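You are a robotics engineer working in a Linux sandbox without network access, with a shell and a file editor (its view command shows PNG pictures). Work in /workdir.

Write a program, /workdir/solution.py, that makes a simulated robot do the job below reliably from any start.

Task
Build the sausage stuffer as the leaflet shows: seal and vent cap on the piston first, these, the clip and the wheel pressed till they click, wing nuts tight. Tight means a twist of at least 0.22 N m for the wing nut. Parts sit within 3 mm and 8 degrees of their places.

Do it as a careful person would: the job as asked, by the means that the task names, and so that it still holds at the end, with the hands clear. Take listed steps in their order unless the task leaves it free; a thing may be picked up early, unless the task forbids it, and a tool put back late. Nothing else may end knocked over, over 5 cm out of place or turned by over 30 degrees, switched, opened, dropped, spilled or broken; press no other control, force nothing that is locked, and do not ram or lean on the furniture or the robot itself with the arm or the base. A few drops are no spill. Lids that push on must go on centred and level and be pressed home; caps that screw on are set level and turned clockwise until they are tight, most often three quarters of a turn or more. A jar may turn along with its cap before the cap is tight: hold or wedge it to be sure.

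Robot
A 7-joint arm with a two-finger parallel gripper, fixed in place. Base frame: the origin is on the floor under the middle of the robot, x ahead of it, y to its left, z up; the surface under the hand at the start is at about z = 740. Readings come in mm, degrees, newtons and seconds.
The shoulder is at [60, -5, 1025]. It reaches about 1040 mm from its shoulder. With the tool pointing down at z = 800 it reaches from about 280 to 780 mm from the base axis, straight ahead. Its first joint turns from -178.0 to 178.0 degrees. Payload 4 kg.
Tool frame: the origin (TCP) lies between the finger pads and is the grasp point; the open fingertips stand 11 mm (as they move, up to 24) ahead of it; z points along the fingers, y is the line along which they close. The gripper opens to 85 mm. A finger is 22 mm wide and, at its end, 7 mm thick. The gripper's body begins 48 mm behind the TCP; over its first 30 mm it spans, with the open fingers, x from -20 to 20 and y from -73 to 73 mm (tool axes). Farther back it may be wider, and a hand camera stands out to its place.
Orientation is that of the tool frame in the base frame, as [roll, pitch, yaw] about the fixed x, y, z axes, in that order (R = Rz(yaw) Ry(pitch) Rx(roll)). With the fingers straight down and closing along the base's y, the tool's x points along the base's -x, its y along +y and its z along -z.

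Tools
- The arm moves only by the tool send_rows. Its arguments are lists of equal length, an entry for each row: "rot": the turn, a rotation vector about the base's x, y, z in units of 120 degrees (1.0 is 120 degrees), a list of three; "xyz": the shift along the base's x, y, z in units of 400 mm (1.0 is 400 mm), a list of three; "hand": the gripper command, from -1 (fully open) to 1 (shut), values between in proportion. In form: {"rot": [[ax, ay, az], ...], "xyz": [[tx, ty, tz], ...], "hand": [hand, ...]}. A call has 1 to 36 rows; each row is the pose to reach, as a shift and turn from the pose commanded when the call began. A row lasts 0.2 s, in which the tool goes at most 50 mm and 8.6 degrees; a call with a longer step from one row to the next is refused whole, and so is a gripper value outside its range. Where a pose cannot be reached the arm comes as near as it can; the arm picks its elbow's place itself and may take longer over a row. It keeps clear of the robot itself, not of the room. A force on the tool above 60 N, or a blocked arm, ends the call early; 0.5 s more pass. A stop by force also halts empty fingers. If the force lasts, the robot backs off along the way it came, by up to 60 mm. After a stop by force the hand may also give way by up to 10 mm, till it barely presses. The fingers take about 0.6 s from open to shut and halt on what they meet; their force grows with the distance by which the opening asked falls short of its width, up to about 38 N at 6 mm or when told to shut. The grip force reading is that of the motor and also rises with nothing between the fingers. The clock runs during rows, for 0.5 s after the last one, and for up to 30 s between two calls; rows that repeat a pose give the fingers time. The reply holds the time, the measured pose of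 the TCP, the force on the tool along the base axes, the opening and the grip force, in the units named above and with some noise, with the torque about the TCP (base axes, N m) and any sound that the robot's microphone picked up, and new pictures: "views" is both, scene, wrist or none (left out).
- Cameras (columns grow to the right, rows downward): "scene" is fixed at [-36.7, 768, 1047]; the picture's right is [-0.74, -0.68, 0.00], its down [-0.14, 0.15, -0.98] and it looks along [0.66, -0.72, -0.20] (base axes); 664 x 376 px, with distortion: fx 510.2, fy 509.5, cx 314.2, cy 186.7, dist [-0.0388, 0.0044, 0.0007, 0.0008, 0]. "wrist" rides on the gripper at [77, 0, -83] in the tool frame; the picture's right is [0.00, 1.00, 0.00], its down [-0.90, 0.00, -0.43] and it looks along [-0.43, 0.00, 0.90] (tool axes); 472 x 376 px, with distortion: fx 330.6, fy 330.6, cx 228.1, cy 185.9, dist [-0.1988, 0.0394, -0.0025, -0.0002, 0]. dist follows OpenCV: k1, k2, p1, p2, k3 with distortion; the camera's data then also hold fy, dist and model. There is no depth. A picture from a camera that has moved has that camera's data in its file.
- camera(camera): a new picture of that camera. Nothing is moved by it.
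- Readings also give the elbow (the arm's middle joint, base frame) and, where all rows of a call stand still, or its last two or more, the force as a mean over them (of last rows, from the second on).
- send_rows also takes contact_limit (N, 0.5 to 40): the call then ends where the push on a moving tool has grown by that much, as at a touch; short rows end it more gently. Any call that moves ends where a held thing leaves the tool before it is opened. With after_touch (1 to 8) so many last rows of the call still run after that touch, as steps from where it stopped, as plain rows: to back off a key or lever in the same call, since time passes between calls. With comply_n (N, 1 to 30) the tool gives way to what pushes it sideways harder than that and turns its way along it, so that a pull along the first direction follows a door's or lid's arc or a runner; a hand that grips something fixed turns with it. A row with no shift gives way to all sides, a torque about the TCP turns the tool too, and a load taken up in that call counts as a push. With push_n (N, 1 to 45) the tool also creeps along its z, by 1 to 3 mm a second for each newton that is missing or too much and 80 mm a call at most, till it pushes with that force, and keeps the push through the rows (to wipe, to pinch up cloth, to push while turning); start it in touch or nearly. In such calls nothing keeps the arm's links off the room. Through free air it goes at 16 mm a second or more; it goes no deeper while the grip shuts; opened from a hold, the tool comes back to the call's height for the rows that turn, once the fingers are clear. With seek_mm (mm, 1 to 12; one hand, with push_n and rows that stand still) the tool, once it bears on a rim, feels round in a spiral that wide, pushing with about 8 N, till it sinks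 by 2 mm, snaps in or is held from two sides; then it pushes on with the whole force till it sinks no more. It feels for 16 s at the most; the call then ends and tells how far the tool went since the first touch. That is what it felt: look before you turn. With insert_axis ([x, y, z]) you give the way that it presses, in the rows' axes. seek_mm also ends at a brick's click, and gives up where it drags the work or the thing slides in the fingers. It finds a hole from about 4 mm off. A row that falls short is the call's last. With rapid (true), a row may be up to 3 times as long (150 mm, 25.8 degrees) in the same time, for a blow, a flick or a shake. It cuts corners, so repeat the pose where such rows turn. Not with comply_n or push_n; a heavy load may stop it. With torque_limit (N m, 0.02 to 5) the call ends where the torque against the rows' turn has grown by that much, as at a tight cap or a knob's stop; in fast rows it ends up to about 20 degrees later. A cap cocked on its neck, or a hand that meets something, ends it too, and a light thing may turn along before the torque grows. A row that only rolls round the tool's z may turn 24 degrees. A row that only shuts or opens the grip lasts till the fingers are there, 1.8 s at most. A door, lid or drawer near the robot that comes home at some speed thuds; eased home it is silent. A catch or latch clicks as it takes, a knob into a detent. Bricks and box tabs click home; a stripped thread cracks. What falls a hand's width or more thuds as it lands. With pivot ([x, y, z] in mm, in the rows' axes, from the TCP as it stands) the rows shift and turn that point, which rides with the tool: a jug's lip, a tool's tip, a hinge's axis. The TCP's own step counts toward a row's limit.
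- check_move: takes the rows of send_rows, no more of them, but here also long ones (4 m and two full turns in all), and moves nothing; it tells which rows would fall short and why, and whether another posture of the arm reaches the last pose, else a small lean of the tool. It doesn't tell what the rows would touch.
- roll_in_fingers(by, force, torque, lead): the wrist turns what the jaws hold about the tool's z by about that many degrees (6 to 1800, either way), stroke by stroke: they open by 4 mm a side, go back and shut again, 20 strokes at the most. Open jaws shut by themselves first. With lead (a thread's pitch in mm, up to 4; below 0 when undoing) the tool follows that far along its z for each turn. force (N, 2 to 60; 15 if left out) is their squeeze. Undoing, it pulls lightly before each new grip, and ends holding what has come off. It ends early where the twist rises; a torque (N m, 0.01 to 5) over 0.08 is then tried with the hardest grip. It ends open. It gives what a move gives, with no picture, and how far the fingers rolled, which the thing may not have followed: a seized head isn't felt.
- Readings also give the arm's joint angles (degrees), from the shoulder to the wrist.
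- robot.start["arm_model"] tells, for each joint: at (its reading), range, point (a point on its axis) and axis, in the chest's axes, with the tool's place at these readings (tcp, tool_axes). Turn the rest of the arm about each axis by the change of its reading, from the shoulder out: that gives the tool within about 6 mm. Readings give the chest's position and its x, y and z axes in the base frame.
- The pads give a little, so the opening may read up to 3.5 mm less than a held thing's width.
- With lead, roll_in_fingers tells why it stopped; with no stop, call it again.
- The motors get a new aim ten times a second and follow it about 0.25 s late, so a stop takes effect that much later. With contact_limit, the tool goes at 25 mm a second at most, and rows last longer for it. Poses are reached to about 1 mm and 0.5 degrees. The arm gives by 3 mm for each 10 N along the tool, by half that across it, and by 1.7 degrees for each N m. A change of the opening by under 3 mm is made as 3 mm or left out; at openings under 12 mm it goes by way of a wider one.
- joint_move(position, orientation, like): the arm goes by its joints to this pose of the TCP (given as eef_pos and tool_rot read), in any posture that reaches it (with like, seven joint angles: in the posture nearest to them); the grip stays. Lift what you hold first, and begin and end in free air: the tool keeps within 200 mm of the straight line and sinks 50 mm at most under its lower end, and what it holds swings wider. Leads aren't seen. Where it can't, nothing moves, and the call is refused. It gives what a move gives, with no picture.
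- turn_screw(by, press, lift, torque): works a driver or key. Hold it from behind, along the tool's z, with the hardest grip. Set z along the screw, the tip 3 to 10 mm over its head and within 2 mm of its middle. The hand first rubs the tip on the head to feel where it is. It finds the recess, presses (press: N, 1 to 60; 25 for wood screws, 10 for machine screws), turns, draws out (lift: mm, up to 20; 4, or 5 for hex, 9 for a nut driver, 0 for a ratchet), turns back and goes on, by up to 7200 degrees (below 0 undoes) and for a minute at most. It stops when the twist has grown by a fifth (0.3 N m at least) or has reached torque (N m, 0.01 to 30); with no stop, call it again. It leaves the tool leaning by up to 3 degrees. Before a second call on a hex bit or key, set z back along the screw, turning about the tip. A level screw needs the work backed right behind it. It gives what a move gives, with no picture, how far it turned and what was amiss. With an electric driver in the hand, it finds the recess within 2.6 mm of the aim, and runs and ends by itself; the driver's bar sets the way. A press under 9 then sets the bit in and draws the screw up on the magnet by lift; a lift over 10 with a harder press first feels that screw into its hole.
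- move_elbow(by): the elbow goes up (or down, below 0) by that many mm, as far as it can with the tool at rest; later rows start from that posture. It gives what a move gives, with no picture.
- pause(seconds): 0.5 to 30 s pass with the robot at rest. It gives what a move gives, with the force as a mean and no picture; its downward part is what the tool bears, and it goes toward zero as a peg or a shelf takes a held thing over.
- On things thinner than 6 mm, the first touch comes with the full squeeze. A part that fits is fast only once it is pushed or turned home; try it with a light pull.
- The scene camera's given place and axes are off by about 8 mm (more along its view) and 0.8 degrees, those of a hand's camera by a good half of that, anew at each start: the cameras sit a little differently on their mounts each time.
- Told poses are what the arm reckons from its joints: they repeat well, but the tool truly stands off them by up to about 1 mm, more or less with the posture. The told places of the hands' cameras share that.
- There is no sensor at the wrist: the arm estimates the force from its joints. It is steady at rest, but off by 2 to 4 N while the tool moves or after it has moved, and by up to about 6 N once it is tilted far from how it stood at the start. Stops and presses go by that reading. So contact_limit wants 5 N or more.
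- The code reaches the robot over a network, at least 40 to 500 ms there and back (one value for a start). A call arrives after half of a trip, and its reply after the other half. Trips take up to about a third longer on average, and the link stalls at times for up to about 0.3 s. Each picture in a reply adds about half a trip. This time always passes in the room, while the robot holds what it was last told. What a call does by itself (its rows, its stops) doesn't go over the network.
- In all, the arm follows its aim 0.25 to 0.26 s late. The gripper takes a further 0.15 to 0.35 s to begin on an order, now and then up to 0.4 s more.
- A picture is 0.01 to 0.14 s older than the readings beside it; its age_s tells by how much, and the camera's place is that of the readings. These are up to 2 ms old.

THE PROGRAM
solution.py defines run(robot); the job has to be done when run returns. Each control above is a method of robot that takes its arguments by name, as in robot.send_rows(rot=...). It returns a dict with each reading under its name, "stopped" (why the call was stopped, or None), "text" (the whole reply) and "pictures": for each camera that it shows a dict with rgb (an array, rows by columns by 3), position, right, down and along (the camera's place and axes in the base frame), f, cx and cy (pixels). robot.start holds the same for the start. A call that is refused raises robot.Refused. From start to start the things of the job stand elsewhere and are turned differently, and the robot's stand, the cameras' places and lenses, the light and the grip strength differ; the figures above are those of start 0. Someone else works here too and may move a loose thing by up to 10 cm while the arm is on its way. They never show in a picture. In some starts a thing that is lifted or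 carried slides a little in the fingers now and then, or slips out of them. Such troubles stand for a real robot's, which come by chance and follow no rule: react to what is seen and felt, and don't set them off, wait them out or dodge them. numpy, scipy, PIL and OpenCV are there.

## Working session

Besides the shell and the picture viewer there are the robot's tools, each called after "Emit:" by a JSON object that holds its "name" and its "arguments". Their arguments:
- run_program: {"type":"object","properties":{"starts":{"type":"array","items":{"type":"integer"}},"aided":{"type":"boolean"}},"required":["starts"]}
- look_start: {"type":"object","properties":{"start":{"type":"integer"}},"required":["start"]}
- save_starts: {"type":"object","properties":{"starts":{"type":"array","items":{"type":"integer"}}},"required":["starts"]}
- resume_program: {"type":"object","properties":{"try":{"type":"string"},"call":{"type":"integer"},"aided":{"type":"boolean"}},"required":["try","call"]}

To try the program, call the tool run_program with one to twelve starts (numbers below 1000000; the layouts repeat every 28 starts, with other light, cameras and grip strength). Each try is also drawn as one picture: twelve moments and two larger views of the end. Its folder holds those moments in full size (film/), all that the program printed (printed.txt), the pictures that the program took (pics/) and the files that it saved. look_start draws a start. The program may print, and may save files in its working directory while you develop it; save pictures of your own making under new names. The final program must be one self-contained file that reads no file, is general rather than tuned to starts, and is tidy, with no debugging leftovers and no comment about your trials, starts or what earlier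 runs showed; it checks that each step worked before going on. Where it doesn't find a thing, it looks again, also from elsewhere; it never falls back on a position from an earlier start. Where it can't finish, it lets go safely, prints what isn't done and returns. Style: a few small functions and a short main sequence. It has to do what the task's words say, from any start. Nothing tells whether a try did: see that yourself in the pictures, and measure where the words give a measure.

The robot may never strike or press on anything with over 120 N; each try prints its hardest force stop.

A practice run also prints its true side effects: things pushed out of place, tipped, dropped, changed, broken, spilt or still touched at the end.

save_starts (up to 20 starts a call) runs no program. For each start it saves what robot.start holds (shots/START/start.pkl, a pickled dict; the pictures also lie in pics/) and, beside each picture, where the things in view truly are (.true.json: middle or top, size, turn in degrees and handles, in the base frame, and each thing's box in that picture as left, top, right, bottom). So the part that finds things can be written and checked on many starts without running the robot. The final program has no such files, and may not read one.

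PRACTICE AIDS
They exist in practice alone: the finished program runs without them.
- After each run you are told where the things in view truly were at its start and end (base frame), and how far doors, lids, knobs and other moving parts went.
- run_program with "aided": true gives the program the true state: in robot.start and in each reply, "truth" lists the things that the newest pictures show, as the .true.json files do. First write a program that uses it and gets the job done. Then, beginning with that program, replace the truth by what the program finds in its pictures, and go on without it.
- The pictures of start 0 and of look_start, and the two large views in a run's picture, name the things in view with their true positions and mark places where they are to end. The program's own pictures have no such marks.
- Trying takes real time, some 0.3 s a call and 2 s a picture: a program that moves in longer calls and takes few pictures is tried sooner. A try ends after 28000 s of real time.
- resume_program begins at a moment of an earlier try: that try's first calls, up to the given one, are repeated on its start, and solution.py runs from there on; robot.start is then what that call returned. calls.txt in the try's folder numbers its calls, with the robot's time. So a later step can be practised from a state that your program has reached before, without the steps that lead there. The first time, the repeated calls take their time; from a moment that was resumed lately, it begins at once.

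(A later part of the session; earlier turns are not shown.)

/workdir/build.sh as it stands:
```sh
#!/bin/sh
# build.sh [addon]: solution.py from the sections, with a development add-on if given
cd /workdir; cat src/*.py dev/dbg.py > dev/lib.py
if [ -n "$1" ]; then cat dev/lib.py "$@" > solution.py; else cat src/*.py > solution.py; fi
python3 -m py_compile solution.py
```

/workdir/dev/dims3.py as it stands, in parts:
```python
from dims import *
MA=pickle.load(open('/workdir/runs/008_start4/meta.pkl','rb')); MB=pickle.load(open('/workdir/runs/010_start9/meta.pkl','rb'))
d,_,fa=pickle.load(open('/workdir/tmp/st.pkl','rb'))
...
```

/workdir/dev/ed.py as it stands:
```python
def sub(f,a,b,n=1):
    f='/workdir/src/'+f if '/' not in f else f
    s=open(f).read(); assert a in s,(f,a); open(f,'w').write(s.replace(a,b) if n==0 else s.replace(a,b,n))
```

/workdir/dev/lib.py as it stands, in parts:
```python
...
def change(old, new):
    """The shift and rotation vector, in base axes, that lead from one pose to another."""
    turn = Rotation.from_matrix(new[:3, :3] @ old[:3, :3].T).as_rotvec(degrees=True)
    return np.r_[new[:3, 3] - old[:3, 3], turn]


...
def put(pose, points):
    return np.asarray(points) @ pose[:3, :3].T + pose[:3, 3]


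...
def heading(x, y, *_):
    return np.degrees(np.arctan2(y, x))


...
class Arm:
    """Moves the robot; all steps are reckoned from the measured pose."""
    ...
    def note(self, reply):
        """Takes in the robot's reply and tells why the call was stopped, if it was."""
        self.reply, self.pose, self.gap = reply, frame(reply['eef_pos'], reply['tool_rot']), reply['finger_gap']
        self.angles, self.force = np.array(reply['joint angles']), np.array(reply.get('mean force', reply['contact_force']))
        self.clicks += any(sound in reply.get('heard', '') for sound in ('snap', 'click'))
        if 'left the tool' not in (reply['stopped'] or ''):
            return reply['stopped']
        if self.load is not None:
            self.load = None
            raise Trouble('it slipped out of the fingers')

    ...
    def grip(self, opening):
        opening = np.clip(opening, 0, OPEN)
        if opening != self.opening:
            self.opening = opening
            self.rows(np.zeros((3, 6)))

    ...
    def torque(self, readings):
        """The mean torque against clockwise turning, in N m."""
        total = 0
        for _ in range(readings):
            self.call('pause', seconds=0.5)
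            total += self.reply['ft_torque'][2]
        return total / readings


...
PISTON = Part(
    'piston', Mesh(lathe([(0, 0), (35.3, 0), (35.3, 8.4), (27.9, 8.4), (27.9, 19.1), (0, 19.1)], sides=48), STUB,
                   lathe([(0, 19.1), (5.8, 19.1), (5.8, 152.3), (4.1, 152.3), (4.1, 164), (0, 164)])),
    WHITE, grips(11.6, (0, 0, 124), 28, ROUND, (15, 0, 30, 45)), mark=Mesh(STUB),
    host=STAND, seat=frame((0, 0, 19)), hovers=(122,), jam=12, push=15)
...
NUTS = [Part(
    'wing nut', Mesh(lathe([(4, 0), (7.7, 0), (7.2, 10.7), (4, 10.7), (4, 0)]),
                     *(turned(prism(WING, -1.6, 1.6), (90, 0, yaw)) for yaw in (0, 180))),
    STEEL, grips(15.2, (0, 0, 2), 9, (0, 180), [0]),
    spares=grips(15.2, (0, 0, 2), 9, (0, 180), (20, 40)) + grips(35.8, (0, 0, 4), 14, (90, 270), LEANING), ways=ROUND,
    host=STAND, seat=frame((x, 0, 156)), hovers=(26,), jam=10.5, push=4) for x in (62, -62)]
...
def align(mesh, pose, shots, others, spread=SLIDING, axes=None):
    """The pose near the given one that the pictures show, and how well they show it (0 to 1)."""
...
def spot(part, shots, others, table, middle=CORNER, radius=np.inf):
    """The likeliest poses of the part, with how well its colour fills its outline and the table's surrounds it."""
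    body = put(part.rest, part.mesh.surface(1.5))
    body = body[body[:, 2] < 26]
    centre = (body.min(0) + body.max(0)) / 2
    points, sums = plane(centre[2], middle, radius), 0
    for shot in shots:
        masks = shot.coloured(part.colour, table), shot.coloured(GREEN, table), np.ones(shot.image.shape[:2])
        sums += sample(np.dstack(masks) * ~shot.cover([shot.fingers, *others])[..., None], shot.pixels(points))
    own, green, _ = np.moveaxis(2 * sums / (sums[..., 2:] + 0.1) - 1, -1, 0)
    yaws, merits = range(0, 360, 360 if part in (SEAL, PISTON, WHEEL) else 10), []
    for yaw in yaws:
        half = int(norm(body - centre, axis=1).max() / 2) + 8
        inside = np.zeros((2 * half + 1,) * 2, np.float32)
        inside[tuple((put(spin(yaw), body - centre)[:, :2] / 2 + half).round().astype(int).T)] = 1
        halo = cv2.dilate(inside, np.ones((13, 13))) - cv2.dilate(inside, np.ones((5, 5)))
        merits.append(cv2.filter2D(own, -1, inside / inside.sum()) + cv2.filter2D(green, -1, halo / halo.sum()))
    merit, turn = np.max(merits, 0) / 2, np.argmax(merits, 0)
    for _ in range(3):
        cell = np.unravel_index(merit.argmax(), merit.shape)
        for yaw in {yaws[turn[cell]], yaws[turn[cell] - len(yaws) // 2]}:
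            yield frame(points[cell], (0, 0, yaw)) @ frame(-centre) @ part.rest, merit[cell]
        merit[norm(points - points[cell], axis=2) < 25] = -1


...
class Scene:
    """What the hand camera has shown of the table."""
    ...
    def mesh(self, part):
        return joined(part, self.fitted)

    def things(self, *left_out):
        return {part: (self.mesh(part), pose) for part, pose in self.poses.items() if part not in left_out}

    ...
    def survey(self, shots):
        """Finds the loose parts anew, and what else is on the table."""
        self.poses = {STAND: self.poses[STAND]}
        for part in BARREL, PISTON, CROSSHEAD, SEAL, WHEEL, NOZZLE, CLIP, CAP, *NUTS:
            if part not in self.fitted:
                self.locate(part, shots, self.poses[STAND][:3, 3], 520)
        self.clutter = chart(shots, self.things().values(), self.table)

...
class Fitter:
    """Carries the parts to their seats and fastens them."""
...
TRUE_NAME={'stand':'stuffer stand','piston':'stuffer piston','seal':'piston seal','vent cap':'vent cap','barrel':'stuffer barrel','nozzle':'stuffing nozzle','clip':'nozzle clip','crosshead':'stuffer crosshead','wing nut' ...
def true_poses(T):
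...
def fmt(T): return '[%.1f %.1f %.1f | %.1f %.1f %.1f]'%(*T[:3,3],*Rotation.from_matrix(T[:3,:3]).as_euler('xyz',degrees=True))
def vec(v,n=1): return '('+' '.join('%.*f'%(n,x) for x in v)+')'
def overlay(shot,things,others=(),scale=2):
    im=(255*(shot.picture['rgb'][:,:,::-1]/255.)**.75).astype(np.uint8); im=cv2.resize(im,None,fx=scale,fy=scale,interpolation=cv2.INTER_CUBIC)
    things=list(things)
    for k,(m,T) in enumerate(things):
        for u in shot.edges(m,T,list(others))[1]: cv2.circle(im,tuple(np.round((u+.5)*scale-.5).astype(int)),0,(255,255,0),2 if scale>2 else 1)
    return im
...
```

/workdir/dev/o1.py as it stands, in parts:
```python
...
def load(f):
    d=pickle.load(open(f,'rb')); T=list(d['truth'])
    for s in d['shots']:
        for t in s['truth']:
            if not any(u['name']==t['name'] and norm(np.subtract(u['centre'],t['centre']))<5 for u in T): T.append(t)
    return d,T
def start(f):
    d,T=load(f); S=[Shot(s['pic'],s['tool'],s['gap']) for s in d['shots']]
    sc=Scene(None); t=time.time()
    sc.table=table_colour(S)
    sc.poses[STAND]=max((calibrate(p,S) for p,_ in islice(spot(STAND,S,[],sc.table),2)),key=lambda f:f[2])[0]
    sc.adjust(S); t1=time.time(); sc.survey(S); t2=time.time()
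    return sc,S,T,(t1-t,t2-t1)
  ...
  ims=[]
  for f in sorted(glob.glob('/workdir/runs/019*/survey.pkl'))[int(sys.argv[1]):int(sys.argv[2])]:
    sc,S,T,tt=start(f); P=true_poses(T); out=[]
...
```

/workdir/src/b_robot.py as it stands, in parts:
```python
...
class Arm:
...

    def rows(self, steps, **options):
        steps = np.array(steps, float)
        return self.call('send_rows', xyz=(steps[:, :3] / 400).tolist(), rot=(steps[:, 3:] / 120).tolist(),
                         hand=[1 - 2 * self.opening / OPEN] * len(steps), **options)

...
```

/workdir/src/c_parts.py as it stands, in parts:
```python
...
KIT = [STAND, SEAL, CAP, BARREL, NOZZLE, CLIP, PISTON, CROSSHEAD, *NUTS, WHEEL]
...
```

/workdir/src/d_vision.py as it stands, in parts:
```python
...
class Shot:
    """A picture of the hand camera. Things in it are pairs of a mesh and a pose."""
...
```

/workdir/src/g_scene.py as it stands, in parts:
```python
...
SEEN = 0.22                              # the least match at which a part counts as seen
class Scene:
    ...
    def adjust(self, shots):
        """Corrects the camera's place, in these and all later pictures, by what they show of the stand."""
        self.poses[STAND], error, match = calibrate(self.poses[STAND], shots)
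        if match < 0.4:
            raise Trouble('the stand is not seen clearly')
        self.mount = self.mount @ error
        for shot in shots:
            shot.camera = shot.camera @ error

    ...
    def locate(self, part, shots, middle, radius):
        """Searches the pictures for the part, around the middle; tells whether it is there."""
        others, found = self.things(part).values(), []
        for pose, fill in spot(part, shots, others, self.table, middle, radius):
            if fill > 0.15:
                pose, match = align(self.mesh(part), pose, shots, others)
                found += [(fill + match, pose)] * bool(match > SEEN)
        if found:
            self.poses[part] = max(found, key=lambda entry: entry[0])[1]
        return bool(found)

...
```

View /workdir/tmp/b.png

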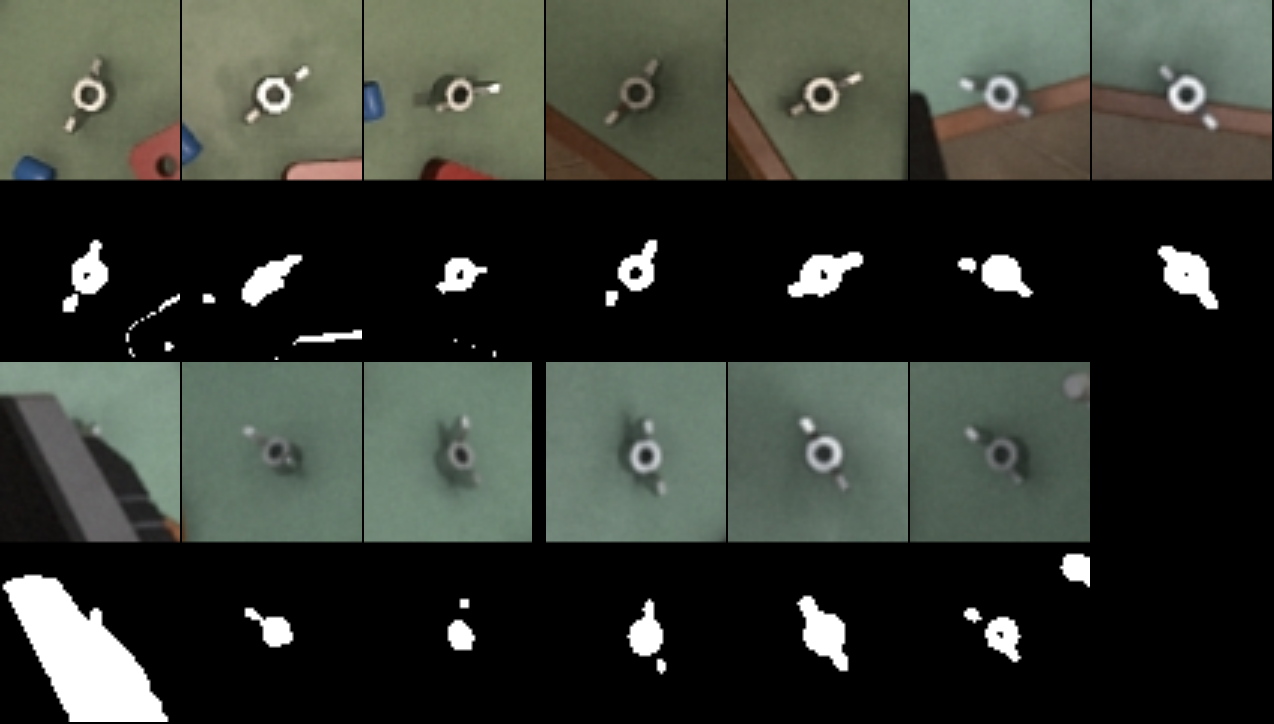

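```bash
cd /workdir/dev; python3 - <<'E'
from ed import *
sub('e_search.py',"cv2.filter2D(green, -1, halo / halo.sum()))","cv2.filter2D(green / 3 - own, -1, halo / halo.sum()))")
sub('e_search.py',"np.max(merits, 0) / 2,","np.max(merits, 0) / 2.33,")
E
cat >> o1.py <<'E'
E
cat > o2.py <<'E'
from o1 import *
import lib
_loc=Scene.locate
def locate(self,part,shots,middle,radius):
    oth=self.things(part).values(); L=[]
    for pose,fill in spot(part,shots,oth,self.table,middle,radius):
        p,m=align(part.mesh,pose,shots,oth); L.append((fill+m,fill,m,p))
    L.sort(key=lambda e:-e[0]); b=L[0]; c=part.mesh.corners.mean(0)*(0,0,1) if part is PISTON else part.mesh.corners.mean(0)
    r=[e for e in L if norm(put(e[3],c)-put(b[3],c))>15]
    tp=[P[q] for q in (NUTS if part in NUTS else [part]) if q in P]
    e=min(norm(put(q,c)-put(b[3],c)) for q in tp)
    print('%s %.2f %.2f e%.0f | %s;'%(part.name[:4],b[1],b[2],e,'%.2f %.2f'%r[0][1:3] if r else ''),end=' ')
    self.poses[part]=b[3]
Scene.locate=locate
for f in sorted(glob.glob('/workdir/runs/019*/survey.pkl'))[int(sys.argv[1]):int(sys.argv[2])]:
    P=true_poses(load(f)[1]); start(f); print()
E
cd ..; ./build.sh; cd dev; export OMP_NUM_THREADS=1 OPENBLAS_NUM_THREADS=1; (python3 o2.py 0 5 > ../tmp/1.txt & python3 o2.py 5 10 > ../tmp/2.txt; wait); cat ../tmp/1.txt ../tmp/2.txt
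```

```text
barr 0.76 0.39 e3 | 0.76 0.34; pist 0.87 0.70 e1 | 0.36 0.21; cros 0.83 0.70 e1 | 0.61 0.34; seal 0.89 0.74 e2 | 0.20 0.13; whee 0.90 0.63 e1 | 0.38 0.28; nozz 0.77 0.60 e1 | 0.50 0.20; clip 0.85 0.62 e1 | 0.45 0.32; vent 0.78 0.67 e1 | 0.14 0.03; wing 0.77 0.61 e1 | 0.70 0.65; wing 0.70 0.65 e1 | 0.54 0.31; 
barr 0.70 0.46 e0 | 0.70 0.42; pist 0.85 0.72 e1 | 0.37 0.19; cros 0.80 0.74 e0 | 0.58 0.40; seal 0.88 0.78 e1 | 0.19 0.12; whee 0.84 0.66 e1 | 0.40 0.28; nozz 0.73 0.78 e1 | 0.49 0.19; clip 0.86 0.63 e1 | 0.44 0.32; vent 0.78 0.68 e3 | 0.14 0.03; wing 0.78 0.67 e1 | 0.74 0.68; wing 0.74 0.68 e1 | 0.59 0.36; 
barr 0.73 0.54 e2 | 0.73 0.40; pist 0.79 0.76 e1 | 0.37 0.29; cros 0.79 0.84 e1 | 0.60 0.45; seal 0.85 0.87 e2 | 0.19 0.12; whee 0.88 0.67 e1 | 0.42 0.30; nozz 0.72 0.84 e2 | 0.46 0.24; clip 0.88 0.68 e2 | 0.45 0.32; vent 0.78 0.71 e3 | 0.14 0.03; wing 0.70 0.77 e1 | 0.68 0.76; wing 0.68 0.76 e1 | 0.47 0.36; 
barr 0.76 0.47 e1 | 0.76 0.35; pist 0.84 0.73 e1 | 0.38 0.23; cros 0.83 0.79 e1 | 0.62 0.48; seal 0.91 0.81 e1 | 0.20 0.10; whee 0.89 0.67 e1 | 0.36 0.24; nozz 0.78 0.76 e1 | 0.46 0.40; clip 0.77 0.70 e2 | 0.44 0.25; vent 0.84 0.75 e1 | 0.14 0.07; wing 0.73 0.71 e1 | 0.74 0.68; wing 0.74 0.68 e1 | 0.52 0.33; 
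barr 0.81 0.39 e3 | 0.81 0.27; pist 0.84 0.67 e1 | 0.38 0.20; cros 0.74 0.73 e1 | 0.54 0.39; seal 0.90 0.72 e2 | 0.19 0.08; whee 0.89 0.64 e1 | 0.46 0.17; nozz 0.66 0.72 e1 | 0.45 0.35; clip 0.89 0.68 e2 | 0.44 0.31; vent 0.84 0.72 e1 | 0.14 0.04; wing 0.78 0.65 e1 | 0.78 0.63; wing 0.78 0.63 e1 | 0.48 0.31; 
barr 0.67 0.53 e1 | 0.67 0.48; pist 0.84 0.78 e1 | 0.41 0.22; cros 0.69 0.85 e1 | 0.51 0.46; seal 0.87 0.83 e1 | 0.20 0.07; whee 0.86 0.72 e1 | 0.38 0.30; nozz 0.70 0.77 e1 | 0.43 0.39; clip 0.87 0.69 e1 | 0.38 0.26; vent 0.87 0.72 e1 | 0.14 0.06; wing 0.73 0.80 e1 | 0.70 0.77; wing 0.70 0.77 e2 | 0.47 0.44; 
barr 0.70 0.45 e3 | 0.70 0.35; pist 0.87 0.74 e2 | 0.38 0.20; cros 0.75 0.82 e2 | 0.55 0.44; seal 0.89 0.83 e2 | 0.20 0.12; whee 0.86 0.66 e2 | 0.32 0.27; nozz 0.68 0.68 e2 | 0.52 0.31; clip 0.88 0.67 e1 | 0.41 0.33; vent 0.74 0.69 e1 | 0.46 0.33; wing 0.77 0.70 e2 | 0.71 0.66; wing 0.71 0.66 e2 | 0.48 0.32; 
barr 0.75 0.54 e1 | 0.75 0.50; pist 0.85 0.78 e1 | 0.37 0.26; cros 0.78 0.86 e1 | 0.56 0.52; seal 0.93 0.86 e1 | 0.20 0.14; whee 0.88 0.74 e1 | 0.45 0.22; nozz 0.75 0.81 e1 | 0.53 0.28; clip 0.88 0.70 e1 | 0.43 0.27; vent 0.85 0.77 e1 | 0.25 0.25; wing 0.65 0.78 e1 | 0.64 0.76; wing 0.64 0.76 e0 | 0.50 0.34; 
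barr 0.64 0.45 e2 | 0.64 0.41; pist 0.81 0.75 e1 | 0.40 0.21; cros 0.78 0.80 e1 | 0.58 0.39; seal 0.92 0.84 e1 | 0.20 0.17; whee 0.88 0.68 e1 | 0.42 0.17; nozz 0.72 0.75 e1 | 0.51 0.30; clip 0.85 0.66 e1 | 0.42 0.33; vent 0.85 0.75 e1 | 0.14 0.11; wing 0.65 0.72 e1 | 0.64 0.72; wing 0.64 0.72 e0 | 0.50 0.39; 
barr 0.65 0.42 e3 | 0.65 0.37; pist 0.83 0.66 e1 | 0.36 0.20; cros 0.81 0.73 e1 | 0.59 0.44; seal 0.92 0.79 e1 | 0.20 0.09; whee 0.89 0.64 e2 | 0.42 0.25; nozz 0.73 0.77 e1 | 0.45 0.31; clip 0.89 0.65 e1 | 0.45 0.35; vent 0.83 0.72 e2 | 0.14 0.02; wing 0.78 0.65 e1 | 0.71 0.63; wing 0.71 0.63 e2 | 0.54 0.46; 
```

```bash
cd /workdir; ls runs/020_start100/pics | head -8; head -12 runs/020_start100/calls.txt | cut -c1-160; cat runs/020_start100/pics/000_wrist.json; cd dev; python3 - <<'E'
from ed import *
sub('g_scene.py',"""            if fill > 0.15:
                pose, match = align(self.mesh(part), pose, shots, others)
                found += [(fill + match, pose)] * bool(match > SEEN)
""","""            if fill > 0.4:
                pose, match = align(self.mesh(part), pose, shots, others)
                found += [(fill + match, pose)] * bool(fill + match > 0.9)
""")
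E
cat > log.py <<'E'


# ======== logging add-on
LOG=open('log.txt','w'); CTX=dict(depth=0,arm=None,fitter=None,n=0,truth=None,meta=[],loud=False,locating=0)
def log(*a):
    print('%4d %6.0f'%(CTX['n'],CTX['arm'].reply['t'] if CTX['arm'] else 0),' '*CTX['depth']+' '.join(map(str,a)),file=LOG,flush=True)
def brief(a):
    if isinstance(a,Part): return a.name+(str(NUTS.index(a)) if a in NUTS else '')
    if isinstance(a,np.ndarray) and a.shape==(4,4): return fmt(a)
    if isinstance(a,Grip): return 'grip(%.0f)'%a.width
    if isinstance(a,(int,float,bool,np.floating,np.bool_)): return '%.4g'%a
    if isinstance(a,np.ndarray) and a.size<7: return vec(a)
    return ''
def trace(cls,name,loud=False,result=False):
    f=getattr(cls,name)
    def g(self,*a,**k):
        if cls is Fitter: CTX['fitter']=self
        log(name,*map(brief,a)); CTX['depth']+=1; was=CTX['loud']; CTX['loud']=loud or was; t=time.process_time()
        try:
            r=f(self,*a,**k)
            if result: log('->',brief(r))
            return r
        except Trouble as e:
            if not getattr(e,'told',0): log('TROUBLE',e); e.told=1
            raise
        finally: CTX['depth']-=1; CTX['loud']=was
    setattr(cls,name,g)
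for n in 'take pick set_down recover shelve clear draw_stand fetch insert fit tamp tighten mount release'.split(): trace(Fitter,n)
trace(Fitter,'cinch',result=True)
for n in 'begin sweep find'.split(): trace(Scene,n)
trace(Scene,'confirm',result=True)
trace(Arm,'bear',True); trace(Arm,'lower',True); trace(Arm,'turn',True); trace(Arm,'torque',result=True)
_call=Arm.call
def call(self,control,**k):
    CTX['arm']=self; CTX['n']+=1
    try: return _call(self,control,**k)
    finally:
        o=self.reply
        if control=='camera': CTX['truth']=o.get('truth')
        elif CTX['loud'] or o['stopped'] or o.get('heard'): log('.',fmt(self.pose),'F',vec(self.force),'Tz %.2f'%o['ft_torque'][2],'gap',o['finger_gap'],o.get('heard',''),(o['stopped'] or '')[:70])
Arm.call=call
def versus(part,pose):
    c=[t for t in CTX['truth'] or [] if t['name']==TRUE_NAME[part.name]]
    if not c: return ''
    b=part.mesh.bounds.mean(0); m=put(pose,b); t=min(c,key=lambda t:norm(m-t['centre']))
    return 'est-true %s yaw %.0f/%.0f tilt %s'%(vec(m-t['centre']),heading(*pose[:,0]),t['yaw'],t['tilt'])
def owner(mesh):
    sc=CTX['fitter'].scene if CTX['fitter'] else None
    return next((p for p in KIT if p.mesh is mesh or sc and sc.mesh(p) is mesh),None)
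_align=align
def align(mesh,pose,shots,others,*a,**k):
    new,m=_align(mesh,pose,shots,others,*a,**k); p=owner(mesh)
    if not CTX['locating']:
        log('align',brief(p),'d',vec(change(pose,new)),'m %.2f'%m,fmt(new),versus(p,new))
        snap(shots,mesh,new,others,p)
    else: CTX['cands'].append('%.2f+%.2f'%(CTX['fill'],m))
    return new,m
def snap(shots,mesh,new,others,p):
    sc=CTX['fitter'].scene
    if len(shots)<4: cv2.imwrite('v%04d_%s.jpg'%(CTX['n'],brief(p).replace(' ','')),np.hstack([overlay(s,[(mesh,new)],others) for s in shots]),[cv2.IMWRITE_JPEG_QUALITY,88])
_spot=spot
def spot(*a):
    for pose,fill in _spot(*a):
        CTX['fill']=fill
        if fill<=.4 and CTX['locating']: CTX['cands'].append('%.2f'%fill)
        yield pose,fill
_locate=Scene.locate
def locate(self,part,shots,*a):
    CTX['locating']=1; CTX['cands']=[]; old=self.poses.get(part)
    r=_locate(self,part,shots,*a); CTX['locating']=0
    log('locate',brief(part),' '.join(CTX['cands']),*([fmt(self.poses[part]),versus(part,self.poses[part]) if len(shots)==1 else ''] if r else ['NOT FOUND']))
    if r: snap(shots,self.mesh(part),self.poses[part],self.things(part).values(),part)
    return r
Scene.locate=locate
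_cal=calibrate
def calibrate(pose,shots):
    r=_cal(pose,shots); log('calibrate',fmt(r[0]),vec(change(np.eye(4),r[1])),'m %.2f'%r[2]); return r
_shoot=Scene.shoot
def shoot(self):
    s=_shoot(self); f=CTX['fitter']
    CTX['meta'].append(dict(n=CTX['n'],pic={k:v for k,v in s.picture.items() if k!='rgb'},tool=s.tool,gap=self.arm.gap,mount=self.mount,table=self.table,truth=CTX['truth'],
        poses={KIT.index(p):T for p,T in self.poses.items()},fitted=[KIT.index(p) for p in self.fitted],held=f.held,part=KIT.index(f.part) if f.part else None))
    pickle.dump(CTX['meta'],open('meta.pkl','wb'))
    return s
Scene.shoot=shoot
_init=Fitter.__init__
def init(self,robot): CTX['fitter']=self; _init(self,robot)
Fitter.__init__=init
_persist=persist
def persist(fitter,name,step):
    sc=fitter.scene
    pickle.dump(dict(n=CTX['n'],mount=sc.mount,table=sc.table,clutter=np.uint16(sc.clutter[::2,::2]),poses={KIT.index(p):T for p,T in sc.poses.items()},fitted=[KIT.index(p) for p in sc.fitted],
        seats={KIT.index(p):T for p,T in fitter.seats.items()},clicked=[KIT.index(p) for p in fitter.clicked],opening=fitter.arm.opening),open('state_%04d.pkl'%CTX['n'],'wb'))
    log('=====',name,'cpu %.0f'%time.process_time())
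    return _persist(fitter,name,step)
E
cd ..; ./build.sh dev/log.py
```

```text
000_scene.json
000_scene.png
000_wrist.json
000_wrist.png
008_wrist.json
008_wrist.png
020_wrist.json
020_wrist.png
1 2.6 s send_rows
2 6.7 s joint_move
3 10.8 s joint_move
4 14.8 s joint_move
5 16.9 s send_rows
6 17.2 s camera
7 20.1 s send_rows
8 22.2 s send_rows
9 23.5 s send_rows
10 26.3 s send_rows
11 28.5 s joint_move
12 29.8 s send_rows
{"position": [316.2, 176.2, 1149.2], "right": [-0.0042, 1.0, 0.002], "down": [0.9029, 0.0029, 0.4297], "along": [0.4297, 0.0036, -0.903], "f": 330.6, "cx": 228.1, "cy": 185.9, "fy": 330.6, "dist": [-0.1988, 0.0394, -0.0025, -0.0002, 0], "model": "radial", "age_s": 0.052}
```

Emit:
{"name": "run_program", "arguments": {"starts": [4], "aided": true}}

```text
start 4: the program crashed; ended at 10 s after 3 calls; force stops 0; side effects: none; picture: runs/021_start4/film.png
truly, at the start (base frame, mm): stuffer stand middle [537.0, 257.0, 824.0], turned -85.0 degrees; stuffer barrel middle [559.0, 513.0, 797.0], turned -140.0 degrees; stuffing nozzle middle [395.0, 337.0, 751.0], turned -88.0 degrees; stuffer piston middle [469.0, 30.0, 822.0], turned 25.0 degrees; stuffer crosshead middle [371.0, 69.0, 751.0], turned -119.0 degrees; nozzle clip middle [363.0, 397.0, 748.0], turned 48.0 degrees; piston seal middle [481.0, 440.0, 745.0], turned 13.0 degrees; vent cap middle [630.0, 77.0, 746.0], turned -150.0 degrees; wing nut middle [312.0, 507.0, 750.0], turned 105.0 degrees; wing nut middle [303.0, 237.0, 750.0], turned 54.0 degrees; hand wheel middle [320.0, -68.0, 752.0], turned 98.0 degrees; yellow sprouting tier middle [395.0, -169.0, 761.0], turned 61.0 degrees; orange sprouting tier middle [571.0, -194.0, 761.0], turned 11.0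 degrees; siphon cap middle [417.0, -308.0, 751.0], turned -89.0 degrees; wooden lid knob middle [348.0, -324.0, 754.0], turned -89.0 degrees; siphon cap middle [418.0, -368.0, 751.0], turned -89.0 degrees
truly, at the end (base frame, mm): stuffer stand middle [537.0, 257.0, 824.0], turned -85.0 degrees; stuffer barrel middle [559.0, 513.0, 797.0], turned -140.0 degrees; stuffing nozzle middle [395.0, 337.0, 751.0], turned -88.0 degrees; stuffer piston middle [469.0, 30.0, 822.0], turned 25.0 degrees; stuffer crosshead middle [371.0, 69.0, 751.0], turned -119.0 degrees; nozzle clip middle [363.0, 397.0, 748.0], turned 48.0 degrees; piston seal middle [481.0, 440.0, 745.0], turned 13.0 degrees; vent cap middle [630.0, 77.0, 746.0], turned -150.0 degrees; wing nut middle [312.0, 507.0, 750.0], turned 105.0 degrees; wing nut middle [303.0, 237.0, 750.0], turned 54.0 degrees; hand wheel middle [320.0, -68.0, 752.0], turned 98.0 degrees; yellow sprouting tier middle [395.0, -169.0, 761.0], turned 61.0 degrees; orange sprouting tier middle [571.0, -194.0, 761.0], turned 11.0 degrees; siphon cap middle [417.0, -308.0, 751.0], turned -89.0 degrees; wooden lid knob middle [348.0, -324.0, 754.0], turned -89.0 degrees; sprouter catch bowl middle [543.0, -366.0, 765.0], turned -89.0 degrees
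Traceback (most recent call last):
  File "solution.py", line 1139, in run
    while steps and persist(fitter, *steps[0]):
                    ~~~~~~~^^^^^^^^^^^^^^^^^^^
  File "solution.py", line 1272, in persist
    return _persist(fitter,name,step)
  File "solution.py", line 1127, in persist
    step(attempt)
    ~~~~^^^^^^^^^
  File "solution.py", line 1197, in g
    r=f(self,*a,**k)
  File "solution.py", line 814, in begin
    shots = self.sweep(4 * attempt)
  File "solution.py", line 1197, in g
    r=f(self,*a,**k)
  File "solution.py", line 800, in sweep
    shots.append(self.shoot())
                 ~~~~~~~~~~^^
  File "solution.py", line 1257, in shoot
    s=_shoot(self); f=CTX['fitter']
  File "solution.py", line 781, in shoot
    self.arm.call('camera', camera='wrist')
    ~~~~~~~~~~~~~^^^^^^^^^^^^^^^^^^^^^^^^^^
  File "solution.py", line 1213, in call
    try: return _call(self,control,**k)
                ~~~~~^^^^^^^^^^^^^^^^^^
  File "solution.py", line 243, in call
    return self.note(getattr(self.robot, control)(**arguments))
           ~~~~~~~~~^^^^^^^^^^^^^^^^^^^^^^^^^^^^^^^^^^^^^^^^^^^
  File "solution.py", line 232, in note
    self.reply, self.pose, self.gap = reply, frame(reply['eef_pos'], reply['tool_rot']), reply['finger_gap']
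                                                   ~~~~~^^^^^^^^^^^
KeyError: 'eef_pos'
```

```bash
cd /workdir/dev; python3 - <<'E'
from ed import *
sub('g_scene.py',"""        self.arm.call('camera', camera='wrist')
        shot = Shot(self.arm.reply['pictures']['wrist'], self.arm.pose, self.arm.gap)
""","""        shot = Shot(self.arm.picture(), self.arm.pose, self.arm.gap)
""")
sub('b_robot.py',"""    def rows(self, steps""","""    def picture(self):
        return self.robot.camera(camera='wrist')['pictures']['wrist']

    def rows(self, steps""")
sub('/workdir/dev/log.py',"""        if control=='camera': CTX['truth']=o.get('truth')
        elif CTX""","""        if CTX""")
sub('/workdir/dev/log.py',"Arm.call=call\n","""Arm.call=call
def picture(self):
    CTX['arm']=self; CTX['n']+=1; o=self.robot.camera(camera='wrist'); CTX['truth']=o.get('truth'); return o['pictures']['wrist']
Arm.picture=picture
""")
E
cd ..; ./build.sh dev/log.py
```

```text
(no output)
```

Emit:
{"name": "run_program", "arguments": {"starts": [4], "aided": true}}

```text
start 4: the program ran to its end; ended at 3432 s after 2024 calls; force stops 0; side effects: none; picture: runs/022_start4/film.png
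truly, at the start (base frame, mm): stuffer stand middle [537.0, 257.0, 824.0], turned -85.0 degrees; stuffer barrel middle [559.0, 513.0, 797.0], turned -140.0 degrees; stuffing nozzle middle [395.0, 337.0, 751.0], turned -88.0 degrees; stuffer piston middle [469.0, 30.0, 822.0], turned 25.0 degrees; stuffer crosshead middle [371.0, 69.0, 751.0], turned -119.0 degrees; nozzle clip middle [363.0, 397.0, 748.0], turned 48.0 degrees; piston seal middle [481.0, 440.0, 745.0], turned 13.0 degrees; vent cap middle [630.0, 77.0, 746.0], turned -150.0 degrees; wing nut middle [312.0, 507.0, 750.0], turned 105.0 degrees; wing nut middle [303.0, 237.0, 750.0], turned 54.0 degrees; hand wheel middle [320.0, -68.0, 752.0], turned 98.0 degrees; yellow sprouting tier middle [395.0, -169.0, 761.0], turned 61.0 degrees; orange sprouting tier middle [571.0, -194.0, 761.0], turned 11.0 degrees; siphon cap middle [417.0, -308.0, 751.0], turned -89.0 degrees; wooden lid knob middle [348.0, -324.0, 754.0], turned -89.0 degrees; siphon cap middle [418.0, -368.0, 751.0], turned -89.0 degrees
truly, at the end (base frame, mm): stuffer stand middle [537.0, 257.0, 824.0], turned -85.0 degrees; stuffer barrel middle [559.0, 513.0, 797.0], turned -140.0 degrees; stuffing nozzle middle [395.0, 337.0, 751.0], turned -88.0 degrees; stuffer piston middle [582.0, -51.0, 822.0], turned 77.0 degrees; stuffer crosshead middle [371.0, 69.0, 751.0], turned -119.0 degrees; nozzle clip middle [363.0, 397.0, 748.0], turned 48.0 degrees; piston seal middle [582.0, -51.0, 754.0], turned -11.0 degrees; vent cap middle [630.0, 77.0, 746.0], turned -150.0 degrees; wing nut middle [312.0, 507.0, 750.0], turned 105.0 degrees; wing nut middle [303.0, 237.0, 750.0], turned 54.0 degrees; hand wheel middle [320.0, -68.0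, 752.0], turned 98.0 degrees; orange sprouting tier middle [571.0, -194.0, 761.0], turned 11.0 degrees; yellow sprouting tier middle [395.0, -169.0, 761.0], turned 61.0 degrees; siphon cap middle [417.0, -308.0, 751.0], turned -89.0 degrees; sprouter catch bowl middle [543.0, -366.0, 765.0], turned -89.0 degrees; leaflet middle [792.0, -362.0, 873.0], turned -89.0 degrees
solution.py:829: UserWarning: Gimbal lock detected. Setting third angle to zero since it is not possible to uniquely determine all angles.
  self.locate(part, shots, self.poses[STAND][:3, 3], 520)
Trying to fit the seal: the robot refused: it found no way there; nothing moved.
Trying to fit the seal: the robot refused: it found no way there; nothing moved.
solution.py:854: UserWarning: Gimbal lock detected. Setting third angle to zero since it is not possible to uniquely determine all angles.
  if self.locate(part, [shot], middle, 130):
solution.py:844: UserWarning: Gimbal lock detected. Setting third angle to zero since it is not possible to uniquely determine all angles.
  pose, match = align(self.mesh(part), self.poses[part], shots, self.things(part).values(), spread)
Trying to fit the vent cap: there is no room to take it.
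Trying to fit the vent cap: there is no room to take it.
Trying to fit the vent cap: there is no room to take it.
Trying to fit the vent cap: there is no room to take it.
Trying to fit the vent cap: there is no room to take it.
Not done: fit the vent cap, bring the stand within reach, fit the barrel, fit the nozzle, fit the clip, fit the piston, fit the crosshead, fit the wing nut, fit the wing nut, fit the wheel.
```

```bash
cd /workdir; head -150 runs/022_start4/log.txt | cut -c1-190
```

```text
   0      0 ===== find the parts cpu 0
   0      0 begin 0
   0      0  sweep 0
  27     34  calibrate [545.4 256.7 740.0 | 0.0 0.0 -85.2] (-4.1 2.7 -4.3 0.0 0.3 -0.5) m 0.70
  27     34  calibrate [527.8 254.2 740.0 | 0.0 0.0 95.0] (0.0 14.3 -4.5 1.5 -0.1 -0.3) m 0.39
  27     34  calibrate [545.4 256.7 740.0 | 0.0 0.0 -85.2] (-4.1 2.7 -4.3 0.0 0.3 -0.5) m 0.69
  27     34  locate barrel 0.75+0.51 0.75+0.44 0.52+0.20 0.52+0.35 0.49+0.26 0.49+0.27 [562.8 508.2 740.0 | 0.0 0.0 -149.8] 
  27     34  locate piston 0.72+0.74 0.34 0.34 [468.0 29.0 740.0 | 0.0 0.0 -0.3] 
  27     34  locate crosshead 0.82+0.78 0.82+0.78 0.62+0.41 0.62+0.41 0.59+0.48 0.59+0.47 [369.4 69.4 740.0 | 0.0 0.0 -119.5] 
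  27     34  locate seal 0.89+0.81 0.20 0.19 [480.5 439.1 740.0 | 0.0 0.0 2.2] 
  27     34  locate wheel 0.79+0.63 0.44+0.27 0.32 [318.1 -67.9 740.0 | 0.0 0.0 1.5] 
  27     34  locate nozzle 0.65+0.32 0.65+0.75 0.44+0.28 0.44+0.30 0.43+0.31 0.43+0.36 [428.3 337.9 755.7 | 8.0 0.0 -87.5] 
  27     34  locate clip 0.87+0.71 0.87+0.71 0.50+0.31 0.50+0.30 0.44+0.49 0.44+0.50 [362.6 395.8 740.0 | 0.0 0.0 -132.5] 
  27     34  locate vent cap 0.84+0.69 0.84+0.69 0.22 0.22 0.14 0.14 [621.2 72.6 746.3 | -150.8 -90.0 0.0] 
  27     34  locate wing nut0 0.80+0.66 0.80+0.66 0.76+0.66 0.76+0.67 0.56+0.27 0.56+0.27 [302.2 236.8 740.0 | 0.0 0.0 52.6] 
  27     34  locate wing nut1 0.76+0.66 0.76+0.67 0.56+0.27 0.56+0.27 0.51+0.27 0.51+0.28 [311.4 506.8 740.0 | 0.0 0.0 105.8] 
  46     82  calibrate [545.8 257.0 740.0 | 0.0 0.0 -85.1] (-0.8 -0.8 0.1 -0.0 0.1 -0.0) m 0.69
  46     82 ===== fit the seal cpu 13
  46     82 mount seal 0
  46     82  fit seal
  46     82   fetch seal
  46     82    find piston
  50     91     locate piston 0.38 0.33 0.20 NOT FOUND
  54     95     locate piston 0.87+0.79 0.26 0.25 [468.8 29.5 740.0 | 0.0 0.0 -0.7] est-true (-0.2 -0.5 0.0) yaw -1/25 tilt 0
  63    108     align piston d (0.1 -0.3 0.0 0.0 0.0 -3.9) m 0.76 [468.8 29.2 740.0 | 0.0 0.0 -4.6] est-true (-0.2 -0.8 0.0) yaw -5/25 tilt 0
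  63    108     align piston d (-0.0 -0.0 0.0 0.0 0.0 0.0) m 0.75 [468.8 29.2 740.0 | 0.0 0.0 25.4] est-true (-0.2 -0.8 0.0) yaw 25/25 tilt 0
  63    108    find seal
  68    118     locate seal 0.83+0.71 0.17 0.17 [481.1 439.1 740.0 | 0.0 0.0 -0.3] est-true (0.1 -0.9 -0.2) yaw -0/13 tilt 0
  68    118    pick seal grip(5)
  68    118     take seal grip(5)
  74    128      align seal d (-0.5 -0.0 0.0 0.0 0.0 1.3) m 0.75 [480.7 439.1 740.0 | 0.0 0.0 0.9] est-true (-0.3 -0.9 -0.2) yaw 1/13 tilt 0
  79    135   insert seal [0.0 0.0 9.0 | 0.0 0.0 -105.0]
  81    137    TROUBLE the robot refused: it found no way there; nothing moved
  81    137 recover
  81    137  set_down [480.7 439.1 740.0 | 0.0 0.0 0.9]
  83    140   lower 17
  84    142    . [489.2 406.1 766.4 | 179.9 -50.2 30.9] F (-0.6 1.8 6.6) Tz -0.39 gap 6.1  
  85    143   release
  88    147 mount seal 1
  88    147  find piston
  93    155   locate piston 0.38 0.33 0.21 NOT FOUND
  97    159   locate piston 0.87+0.80 0.26 0.25 [468.4 29.3 740.0 | 0.0 0.0 -1.0] est-true (-0.6 -0.7 0.0) yaw -1/25 tilt 0
 106    172   align piston d (0.1 -0.0 0.0 0.0 0.0 -3.2) m 0.75 [468.6 29.3 740.0 | 0.0 0.0 -4.2] est-true (-0.4 -0.7 0.0) yaw -4/25 tilt 0
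 106    172   align piston d (-0.0 -0.0 0.0 0.0 0.0 -0.4) m 0.76 [468.5 29.3 740.0 | 0.0 0.0 25.4] est-true (-0.5 -0.7 0.0) yaw 25/25 tilt 0
 106    172  fit seal
 106    172   fetch seal
 106    172    find piston
 110    181     locate piston 0.38 0.33 0.20 NOT FOUND
 114    185     locate piston 0.87+0.78 0.26 0.25 [468.6 29.6 740.0 | 0.0 0.0 0.7] est-true (-0.4 -0.4 0.0) yaw 1/25 tilt 0
 123    198     align piston d (-0.1 -0.2 0.0 0.0 0.0 -4.8) m 0.74 [468.5 29.3 740.0 | 0.0 0.0 -4.1] est-true (-0.5 -0.7 0.0) yaw -4/25 tilt 0
 123    198     align piston d (-0.0 0.0 0.0 0.0 0.0 -0.1) m 0.75 [468.5 29.3 740.0 | 0.0 0.0 25.8] est-true (-0.5 -0.7 0.0) yaw 26/25 tilt 0
 123    198    find seal
 128    207     locate seal 0.85+0.71 0.18 0.17 [480.1 439.0 740.0 | 0.0 0.0 5.2] est-true (-0.9 -1.0 -0.2) yaw 5/16 tilt 0
 128    207    pick seal grip(5)
 128    207     take seal grip(5)
 134    219      align seal d (0.1 0.2 0.0 0.0 0.0 -0.3) m 0.74 [480.2 439.2 740.0 | 0.0 0.0 4.9] est-true (-0.8 -0.8 -0.2) yaw 5/16 tilt 0
 139    226   insert seal [0.0 0.0 9.0 | 0.0 0.0 -90.0]
 141    228    TROUBLE the robot refused: it found no way there; nothing moved
 141    228 recover
 141    228  set_down [480.2 439.2 740.0 | 0.0 0.0 4.9]
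 143    231   lower 17
 144    233    . [481.4 404.4 766.1 | 179.9 -50.2 20.0] F (-2.2 0.9 5.9) Tz -0.46 gap 6.1  
 145    234   release
 148    238 mount seal 2
 148    238  find piston
 153    247   locate piston 0.37 0.32 0.21 NOT FOUND
 157    251   locate piston 0.87+0.79 0.26 0.26 [468.6 29.4 740.0 | 0.0 0.0 0.5] est-true (-0.4 -0.6 0.0) yaw 0/25 tilt 0
 166    265   align piston d (0.0 -0.1 0.0 0.0 0.0 -1.5) m 0.75 [468.7 29.3 740.0 | 0.0 0.0 -1.0] est-true (-0.3 -0.7 0.0) yaw -1/25 tilt 0
 166    265   align piston d (0.0 -0.0 0.0 0.0 0.0 -0.2) m 0.76 [468.7 29.3 740.0 | 0.0 0.0 25.9] est-true (-0.3 -0.7 0.0) yaw 26/25 tilt 0
 166    265  fit seal
 166    265   fetch seal
 166    265    find piston
 170    273     locate piston 0.36 0.32 0.20 NOT FOUND
 174    277     locate piston 0.86+0.77 0.27 0.26 [469.0 29.6 740.0 | 0.0 0.0 -0.6] est-true (0.0 -0.4 0.0) yaw -1/25 tilt 0
 183    290     align piston d (-0.3 -0.3 0.0 0.0 0.0 7.9) m 0.76 [468.7 29.3 740.0 | 0.0 0.0 7.3] est-true (-0.3 -0.7 0.0) yaw 7/25 tilt 0
 183    290     align piston d (-0.0 0.0 0.0 0.0 0.0 0.1) m 0.77 [468.7 29.3 740.0 | 0.0 0.0 25.4] est-true (-0.3 -0.7 0.0) yaw 25/25 tilt 0
 183    290    find seal
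 188    300     locate seal 0.83+0.67 0.17 0.17 [479.3 438.9 740.0 | 0.0 0.0 2.5] est-true (-0.7 -0.1 -0.2) yaw 3/18 tilt 0
 188    300    pick seal grip(5)
 188    300     take seal grip(5)
 194    309      align seal d (-0.1 -0.3 0.0 0.0 0.0 0.8) m 0.71 [479.1 438.7 740.0 | 0.0 0.0 3.3] est-true (-0.9 -0.3 -0.2) yaw 3/18 tilt 0
 197    314   insert seal [0.0 0.0 9.0 | 0.0 0.0 -105.0]
 204    331    align seal d (-0.4 0.9 -0.1 -0.9 -1.2 0.2) m 0.73 [468.8 31.0 918.7 | 1.1 -1.0 -79.2] est-true (-0.3 0.1 -0.5) yaw -79/-62 tilt 2
 204    331    align piston d (0.3 0.9 0.0 0.0 0.0 0.0) m 0.35 [469.0 30.3 740.0 | 0.0 0.0 25.4] est-true (-0.0 0.3 0.0) yaw 25/25 tilt 0
 206    334    align seal d (0.2 0.1 0.2 0.4 -0.2 0.0) m 0.65 [468.8 30.0 773.9 | 0.1 0.1 -79.6] est-true (-0.2 -0.1 -0.4) yaw -80/-63 tilt 1
 206    334    align piston d (0.0 -1.1 0.0 0.0 0.0 0.0) m 0.64 [469.0 29.2 740.0 | 0.0 0.0 25.4] est-true (-0.0 -0.8 0.0) yaw 25/25 tilt 0
 209    337    lower 21.5
 210    340     . [439.0 14.4 783.9 | 178.7 -49.3 -48.9] F (-1.0 2.1 1.6) Tz 0.06 gap 6.1  stopped in row 12: the force on the tool changed by as much as was ask
 210    340    bear 3 (-1.3 4.3 0.4)
 211    341     . [439.0 14.4 783.8 | 178.8 -49.3 -49.0] F (-1.2 2.5 4.0) Tz 0.06 gap 6.1  
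 213    343   release
 215    346  confirm seal [0.0 0.0 9.0 | 0.0 0.0 -105.0]
 216    346   align seal d (-0.5 0.2 -7.1 -0.0 0.1 -0.3) m 0.72 [468.4 29.4 750.4 | -0.1 -0.0 -79.9] est-true (-0.5 -0.6 0.1) yaw -80/-63 tilt 0
 216    346   -> 1
 216    346  tamp seal
 222    354   align piston d (-0.0 0.2 0.0 0.0 0.0 0.0) m 0.68 [469.0 29.3 740.0 | 0.0 0.0 25.4] est-true (-0.0 -0.7 0.0) yaw 25/25 tilt 0
 225    358   lower 13
 226    360    . [470.0 37.8 779.1 | 179.9 -56.0 -94.5] F (0.3 0.7 -0.7) Tz 0.07 gap 61.6  stopped in row 7: the force on the tool changed by as much as was aske
 226    360   bear 34 (-0.3 1.1 -2.4)
 227    361    . [470.2 37.8 778.9 | 180.0 -56.2 -94.6] F (-0.6 0.7 6.8) Tz 0.06 gap 61.6  
 228    362    . [470.5 37.6 778.5 | 180.0 -56.4 -94.7] F (-1.6 0.9 15.4) Tz 0.06 gap 61.9  
 229    364    . [470.4 37.5 777.5 | 179.9 -56.7 -94.7] F (-2.0 0.8 22.5) Tz 0.13 gap 61.9 snap 
 230    364   . [469.0 38.9 802.4 | -179.8 -55.3 -94.8] F (-0.9 0.3 -2.9) Tz 0.33 gap 63.7  stopped in row 2: the held thing left the tool; the commanded pose is 
 231    365 ===== fit the vent cap cpu 20
 231    365 mount vent cap 0
 231    365  fit vent cap
 231    365   fetch vent cap
 231    365    find piston
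 237    378     locate piston 0.26 0.21 0.15 NOT FOUND
 241    382     locate piston 0.57+0.66 0.22 0.21 [468.1 29.8 740.0 | 0.0 0.0 -2.6] est-true (-0.9 -0.2 0.0) yaw -3/26 tilt 0
 250    396     align piston d (0.4 -0.3 0.0 0.0 0.0 -0.3) m 0.67 [468.6 29.5 740.0 | 0.0 0.0 -2.8] est-true (-0.4 -0.5 0.0) yaw -3/26 tilt 0
 250    396     align piston d (0.0 0.0 0.0 0.0 0.0 0.3) m 0.67 [468.6 29.5 740.0 | 0.0 0.0 24.4] est-true (-0.4 -0.5 0.0) yaw 24/26 tilt 0
 250    396    find vent cap
 254    404     locate vent cap 0.76+0.71 0.76+0.59 0.12 0.12 0.12 0.12 [622.2 73.2 746.3 | -150.5 -90.0 0.0] est-true (-0.8 0.1 0.3) yaw -150/-150 tilt 88
 263    418     align vent cap d (-0.0 -0.3 0.0 0.0 -0.0 -0.0) m 0.65 [622.2 72.9 746.3 | -150.5 -90.0 0.0] est-true (-0.8 -0.2 0.3) yaw -150/-150 tilt 88
 263    418     align vent cap d (0.0 -0.0 0.0 0.0 0.0 0.0) m 0.65 [622.2 72.9 746.3 | -150.5 -90.0 0.0] est-true (-0.8 -0.2 0.3) yaw -150/-150 tilt 88
 263    418    shelve piston 
 263    418     pick piston grip(12)
 263    418      take piston grip(12)
 268    429       align piston d (-0.5 0.3 0.0 0.0 0.0 -0.1) m 0.69 [468.1 29.8 740.0 | 0.0 0.0 24.4] est-true (-0.9 -0.2 0.0) yaw 24/26 tilt 0
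 272    435     set_down [582.0 -52.0 740.0 | 0.0 0.0 75.0]
 275    444      lower 17
 276    446       . [579.7 -52.2 889.8 | 179.9 -15.0 14.9] F (0.4 0.7 -0.9) Tz -0.09 gap 11.9  stopped in row 10: the force on the tool changed by as much as was ask
 277    447      release
 279    450    find piston
 284    456     locate piston 0.57+0.24 0.55+0.66 0.48+0.34 [582.3 -52.0 740.0 | 0.0 0.0 -0.8] est-true (-0.7 -1.0 0.0) yaw -1/76 tilt 0
 296    477     align piston d (-0.1 0.1 0.0 0.0 0.0 0.6) m 0.68 [582.2 -52.0 740.0 | 0.0 0.0 -0.1] est-true (-0.8 -1.0 0.0) yaw -0/76 tilt 0
 296    477     align piston d (0.0 0.0 0.0 0.0 0.0 0.2) m 0.69 [582.2 -52.0 740.0 | 0.0 0.0 75.0] est-true (-0.8 -1.0 0.0) yaw 75/76 tilt 0
 296    477    find vent cap
 301    487     locate vent cap 0.73+0.41 0.73+0.40 0.12 0.12 0.12 0.12 [636.4 76.6 746.3 | 6.9 -90.0 0.0] est-true (-1.5 -1.3 0.3) yaw 7/-150 tilt 88
 311    503     align vent cap d (-0.1 2.6 0.0 0.0 0.0 -2.5) m 0.38 [636.3 79.2 746.3 | 4.4 -90.0 0.0] est-true (-1.7 1.6 0.3) yaw 4/-150 tilt 88
 311    503     align vent cap d (0.0 0.1 0.0 0.0 0.0 -0.2) m 0.36 [636.3 79.3 746.3 | 4.2 -90.0 0.0] est-true (-1.7 1.7 0.3) yaw 4/-150 tilt 88
 311    503    shelve piston 
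 311    503     pick piston grip(12)
 311    503      take piston grip(12)
 317    512       align piston d (0.0 -0.0 0.0 0.0 0.0 0.0) m 0.74 [582.2 -52.0 740.0 | 0.0 0.0 75.1] est-true (-0.8 -1.0 0.0) yaw 75/76 tilt 0
 322    519     set_down [582.0 -52.0 740.0 | 0.0 0.0 75.0]
 325    524      lower 17
 326    526       . [579.6 -52.4 890.6 | -180.0 -14.9 0.0] F (1.1 2.9 -0.8) Tz -0.10 gap 11.5  stopped in row 10: the force on the tool changed by as much as was ask
 327    528      release
 329    530    find piston
 334    536     locate piston 0.56+0.26 0.55+0.66 0.48+0.33 [582.7 -52.7 740.0 | 0.0 0.0 -0.9] est-true (-0.3 -0.7 0.0) yaw -1/76 tilt 0
 346    558     align piston d (-0.3 0.2 0.0 0.0 0.0 0.9) m 0.70 [582.4 -52.4 740.0 | 0.0 0.0 -0.0] est-true (-0.6 -0.4 0.0) yaw -0/76 tilt 0
 346    558     align piston d (-0.0 -0.0 0.0 0.0 0.0 0.3) m 0.71 [582.4 -52.4 740.0 | 0.0 0.0 75.3] est-true (-0.6 -0.4 0.0) yaw 75/76 tilt 0
 346    558    find vent cap
 351    568     locate vent cap 0.75+0.67 0.75+0.57 0.12 0.12 0.12 0.12 [622.4 72.9 746.3 | -151.1 -90.0 0.0] est-true (-0.6 -0.3 0.3) yaw -151/-150 tilt 88
 361    584     align vent cap d (-0.1 -0.2 0.0 0.0 -0.0 2.9) m 0.60 [622.3 72.7 746.3 | -148.2 -90.0 0.0] est-true (-0.9 -0.1 0.3) yaw -148/-150 tilt 88
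 361    584     align vent cap d (-0.0 0.0 0.0 -0.0 -0.0 -0.0) m 0.60 [622.3 72.7 746.3 | -148.2 -90.0 0.0] est-true (-0.9 -0.1 0.3) yaw -148/-150 tilt 88
 361    584    shelve piston 
 361    584     pick piston grip(12)
```

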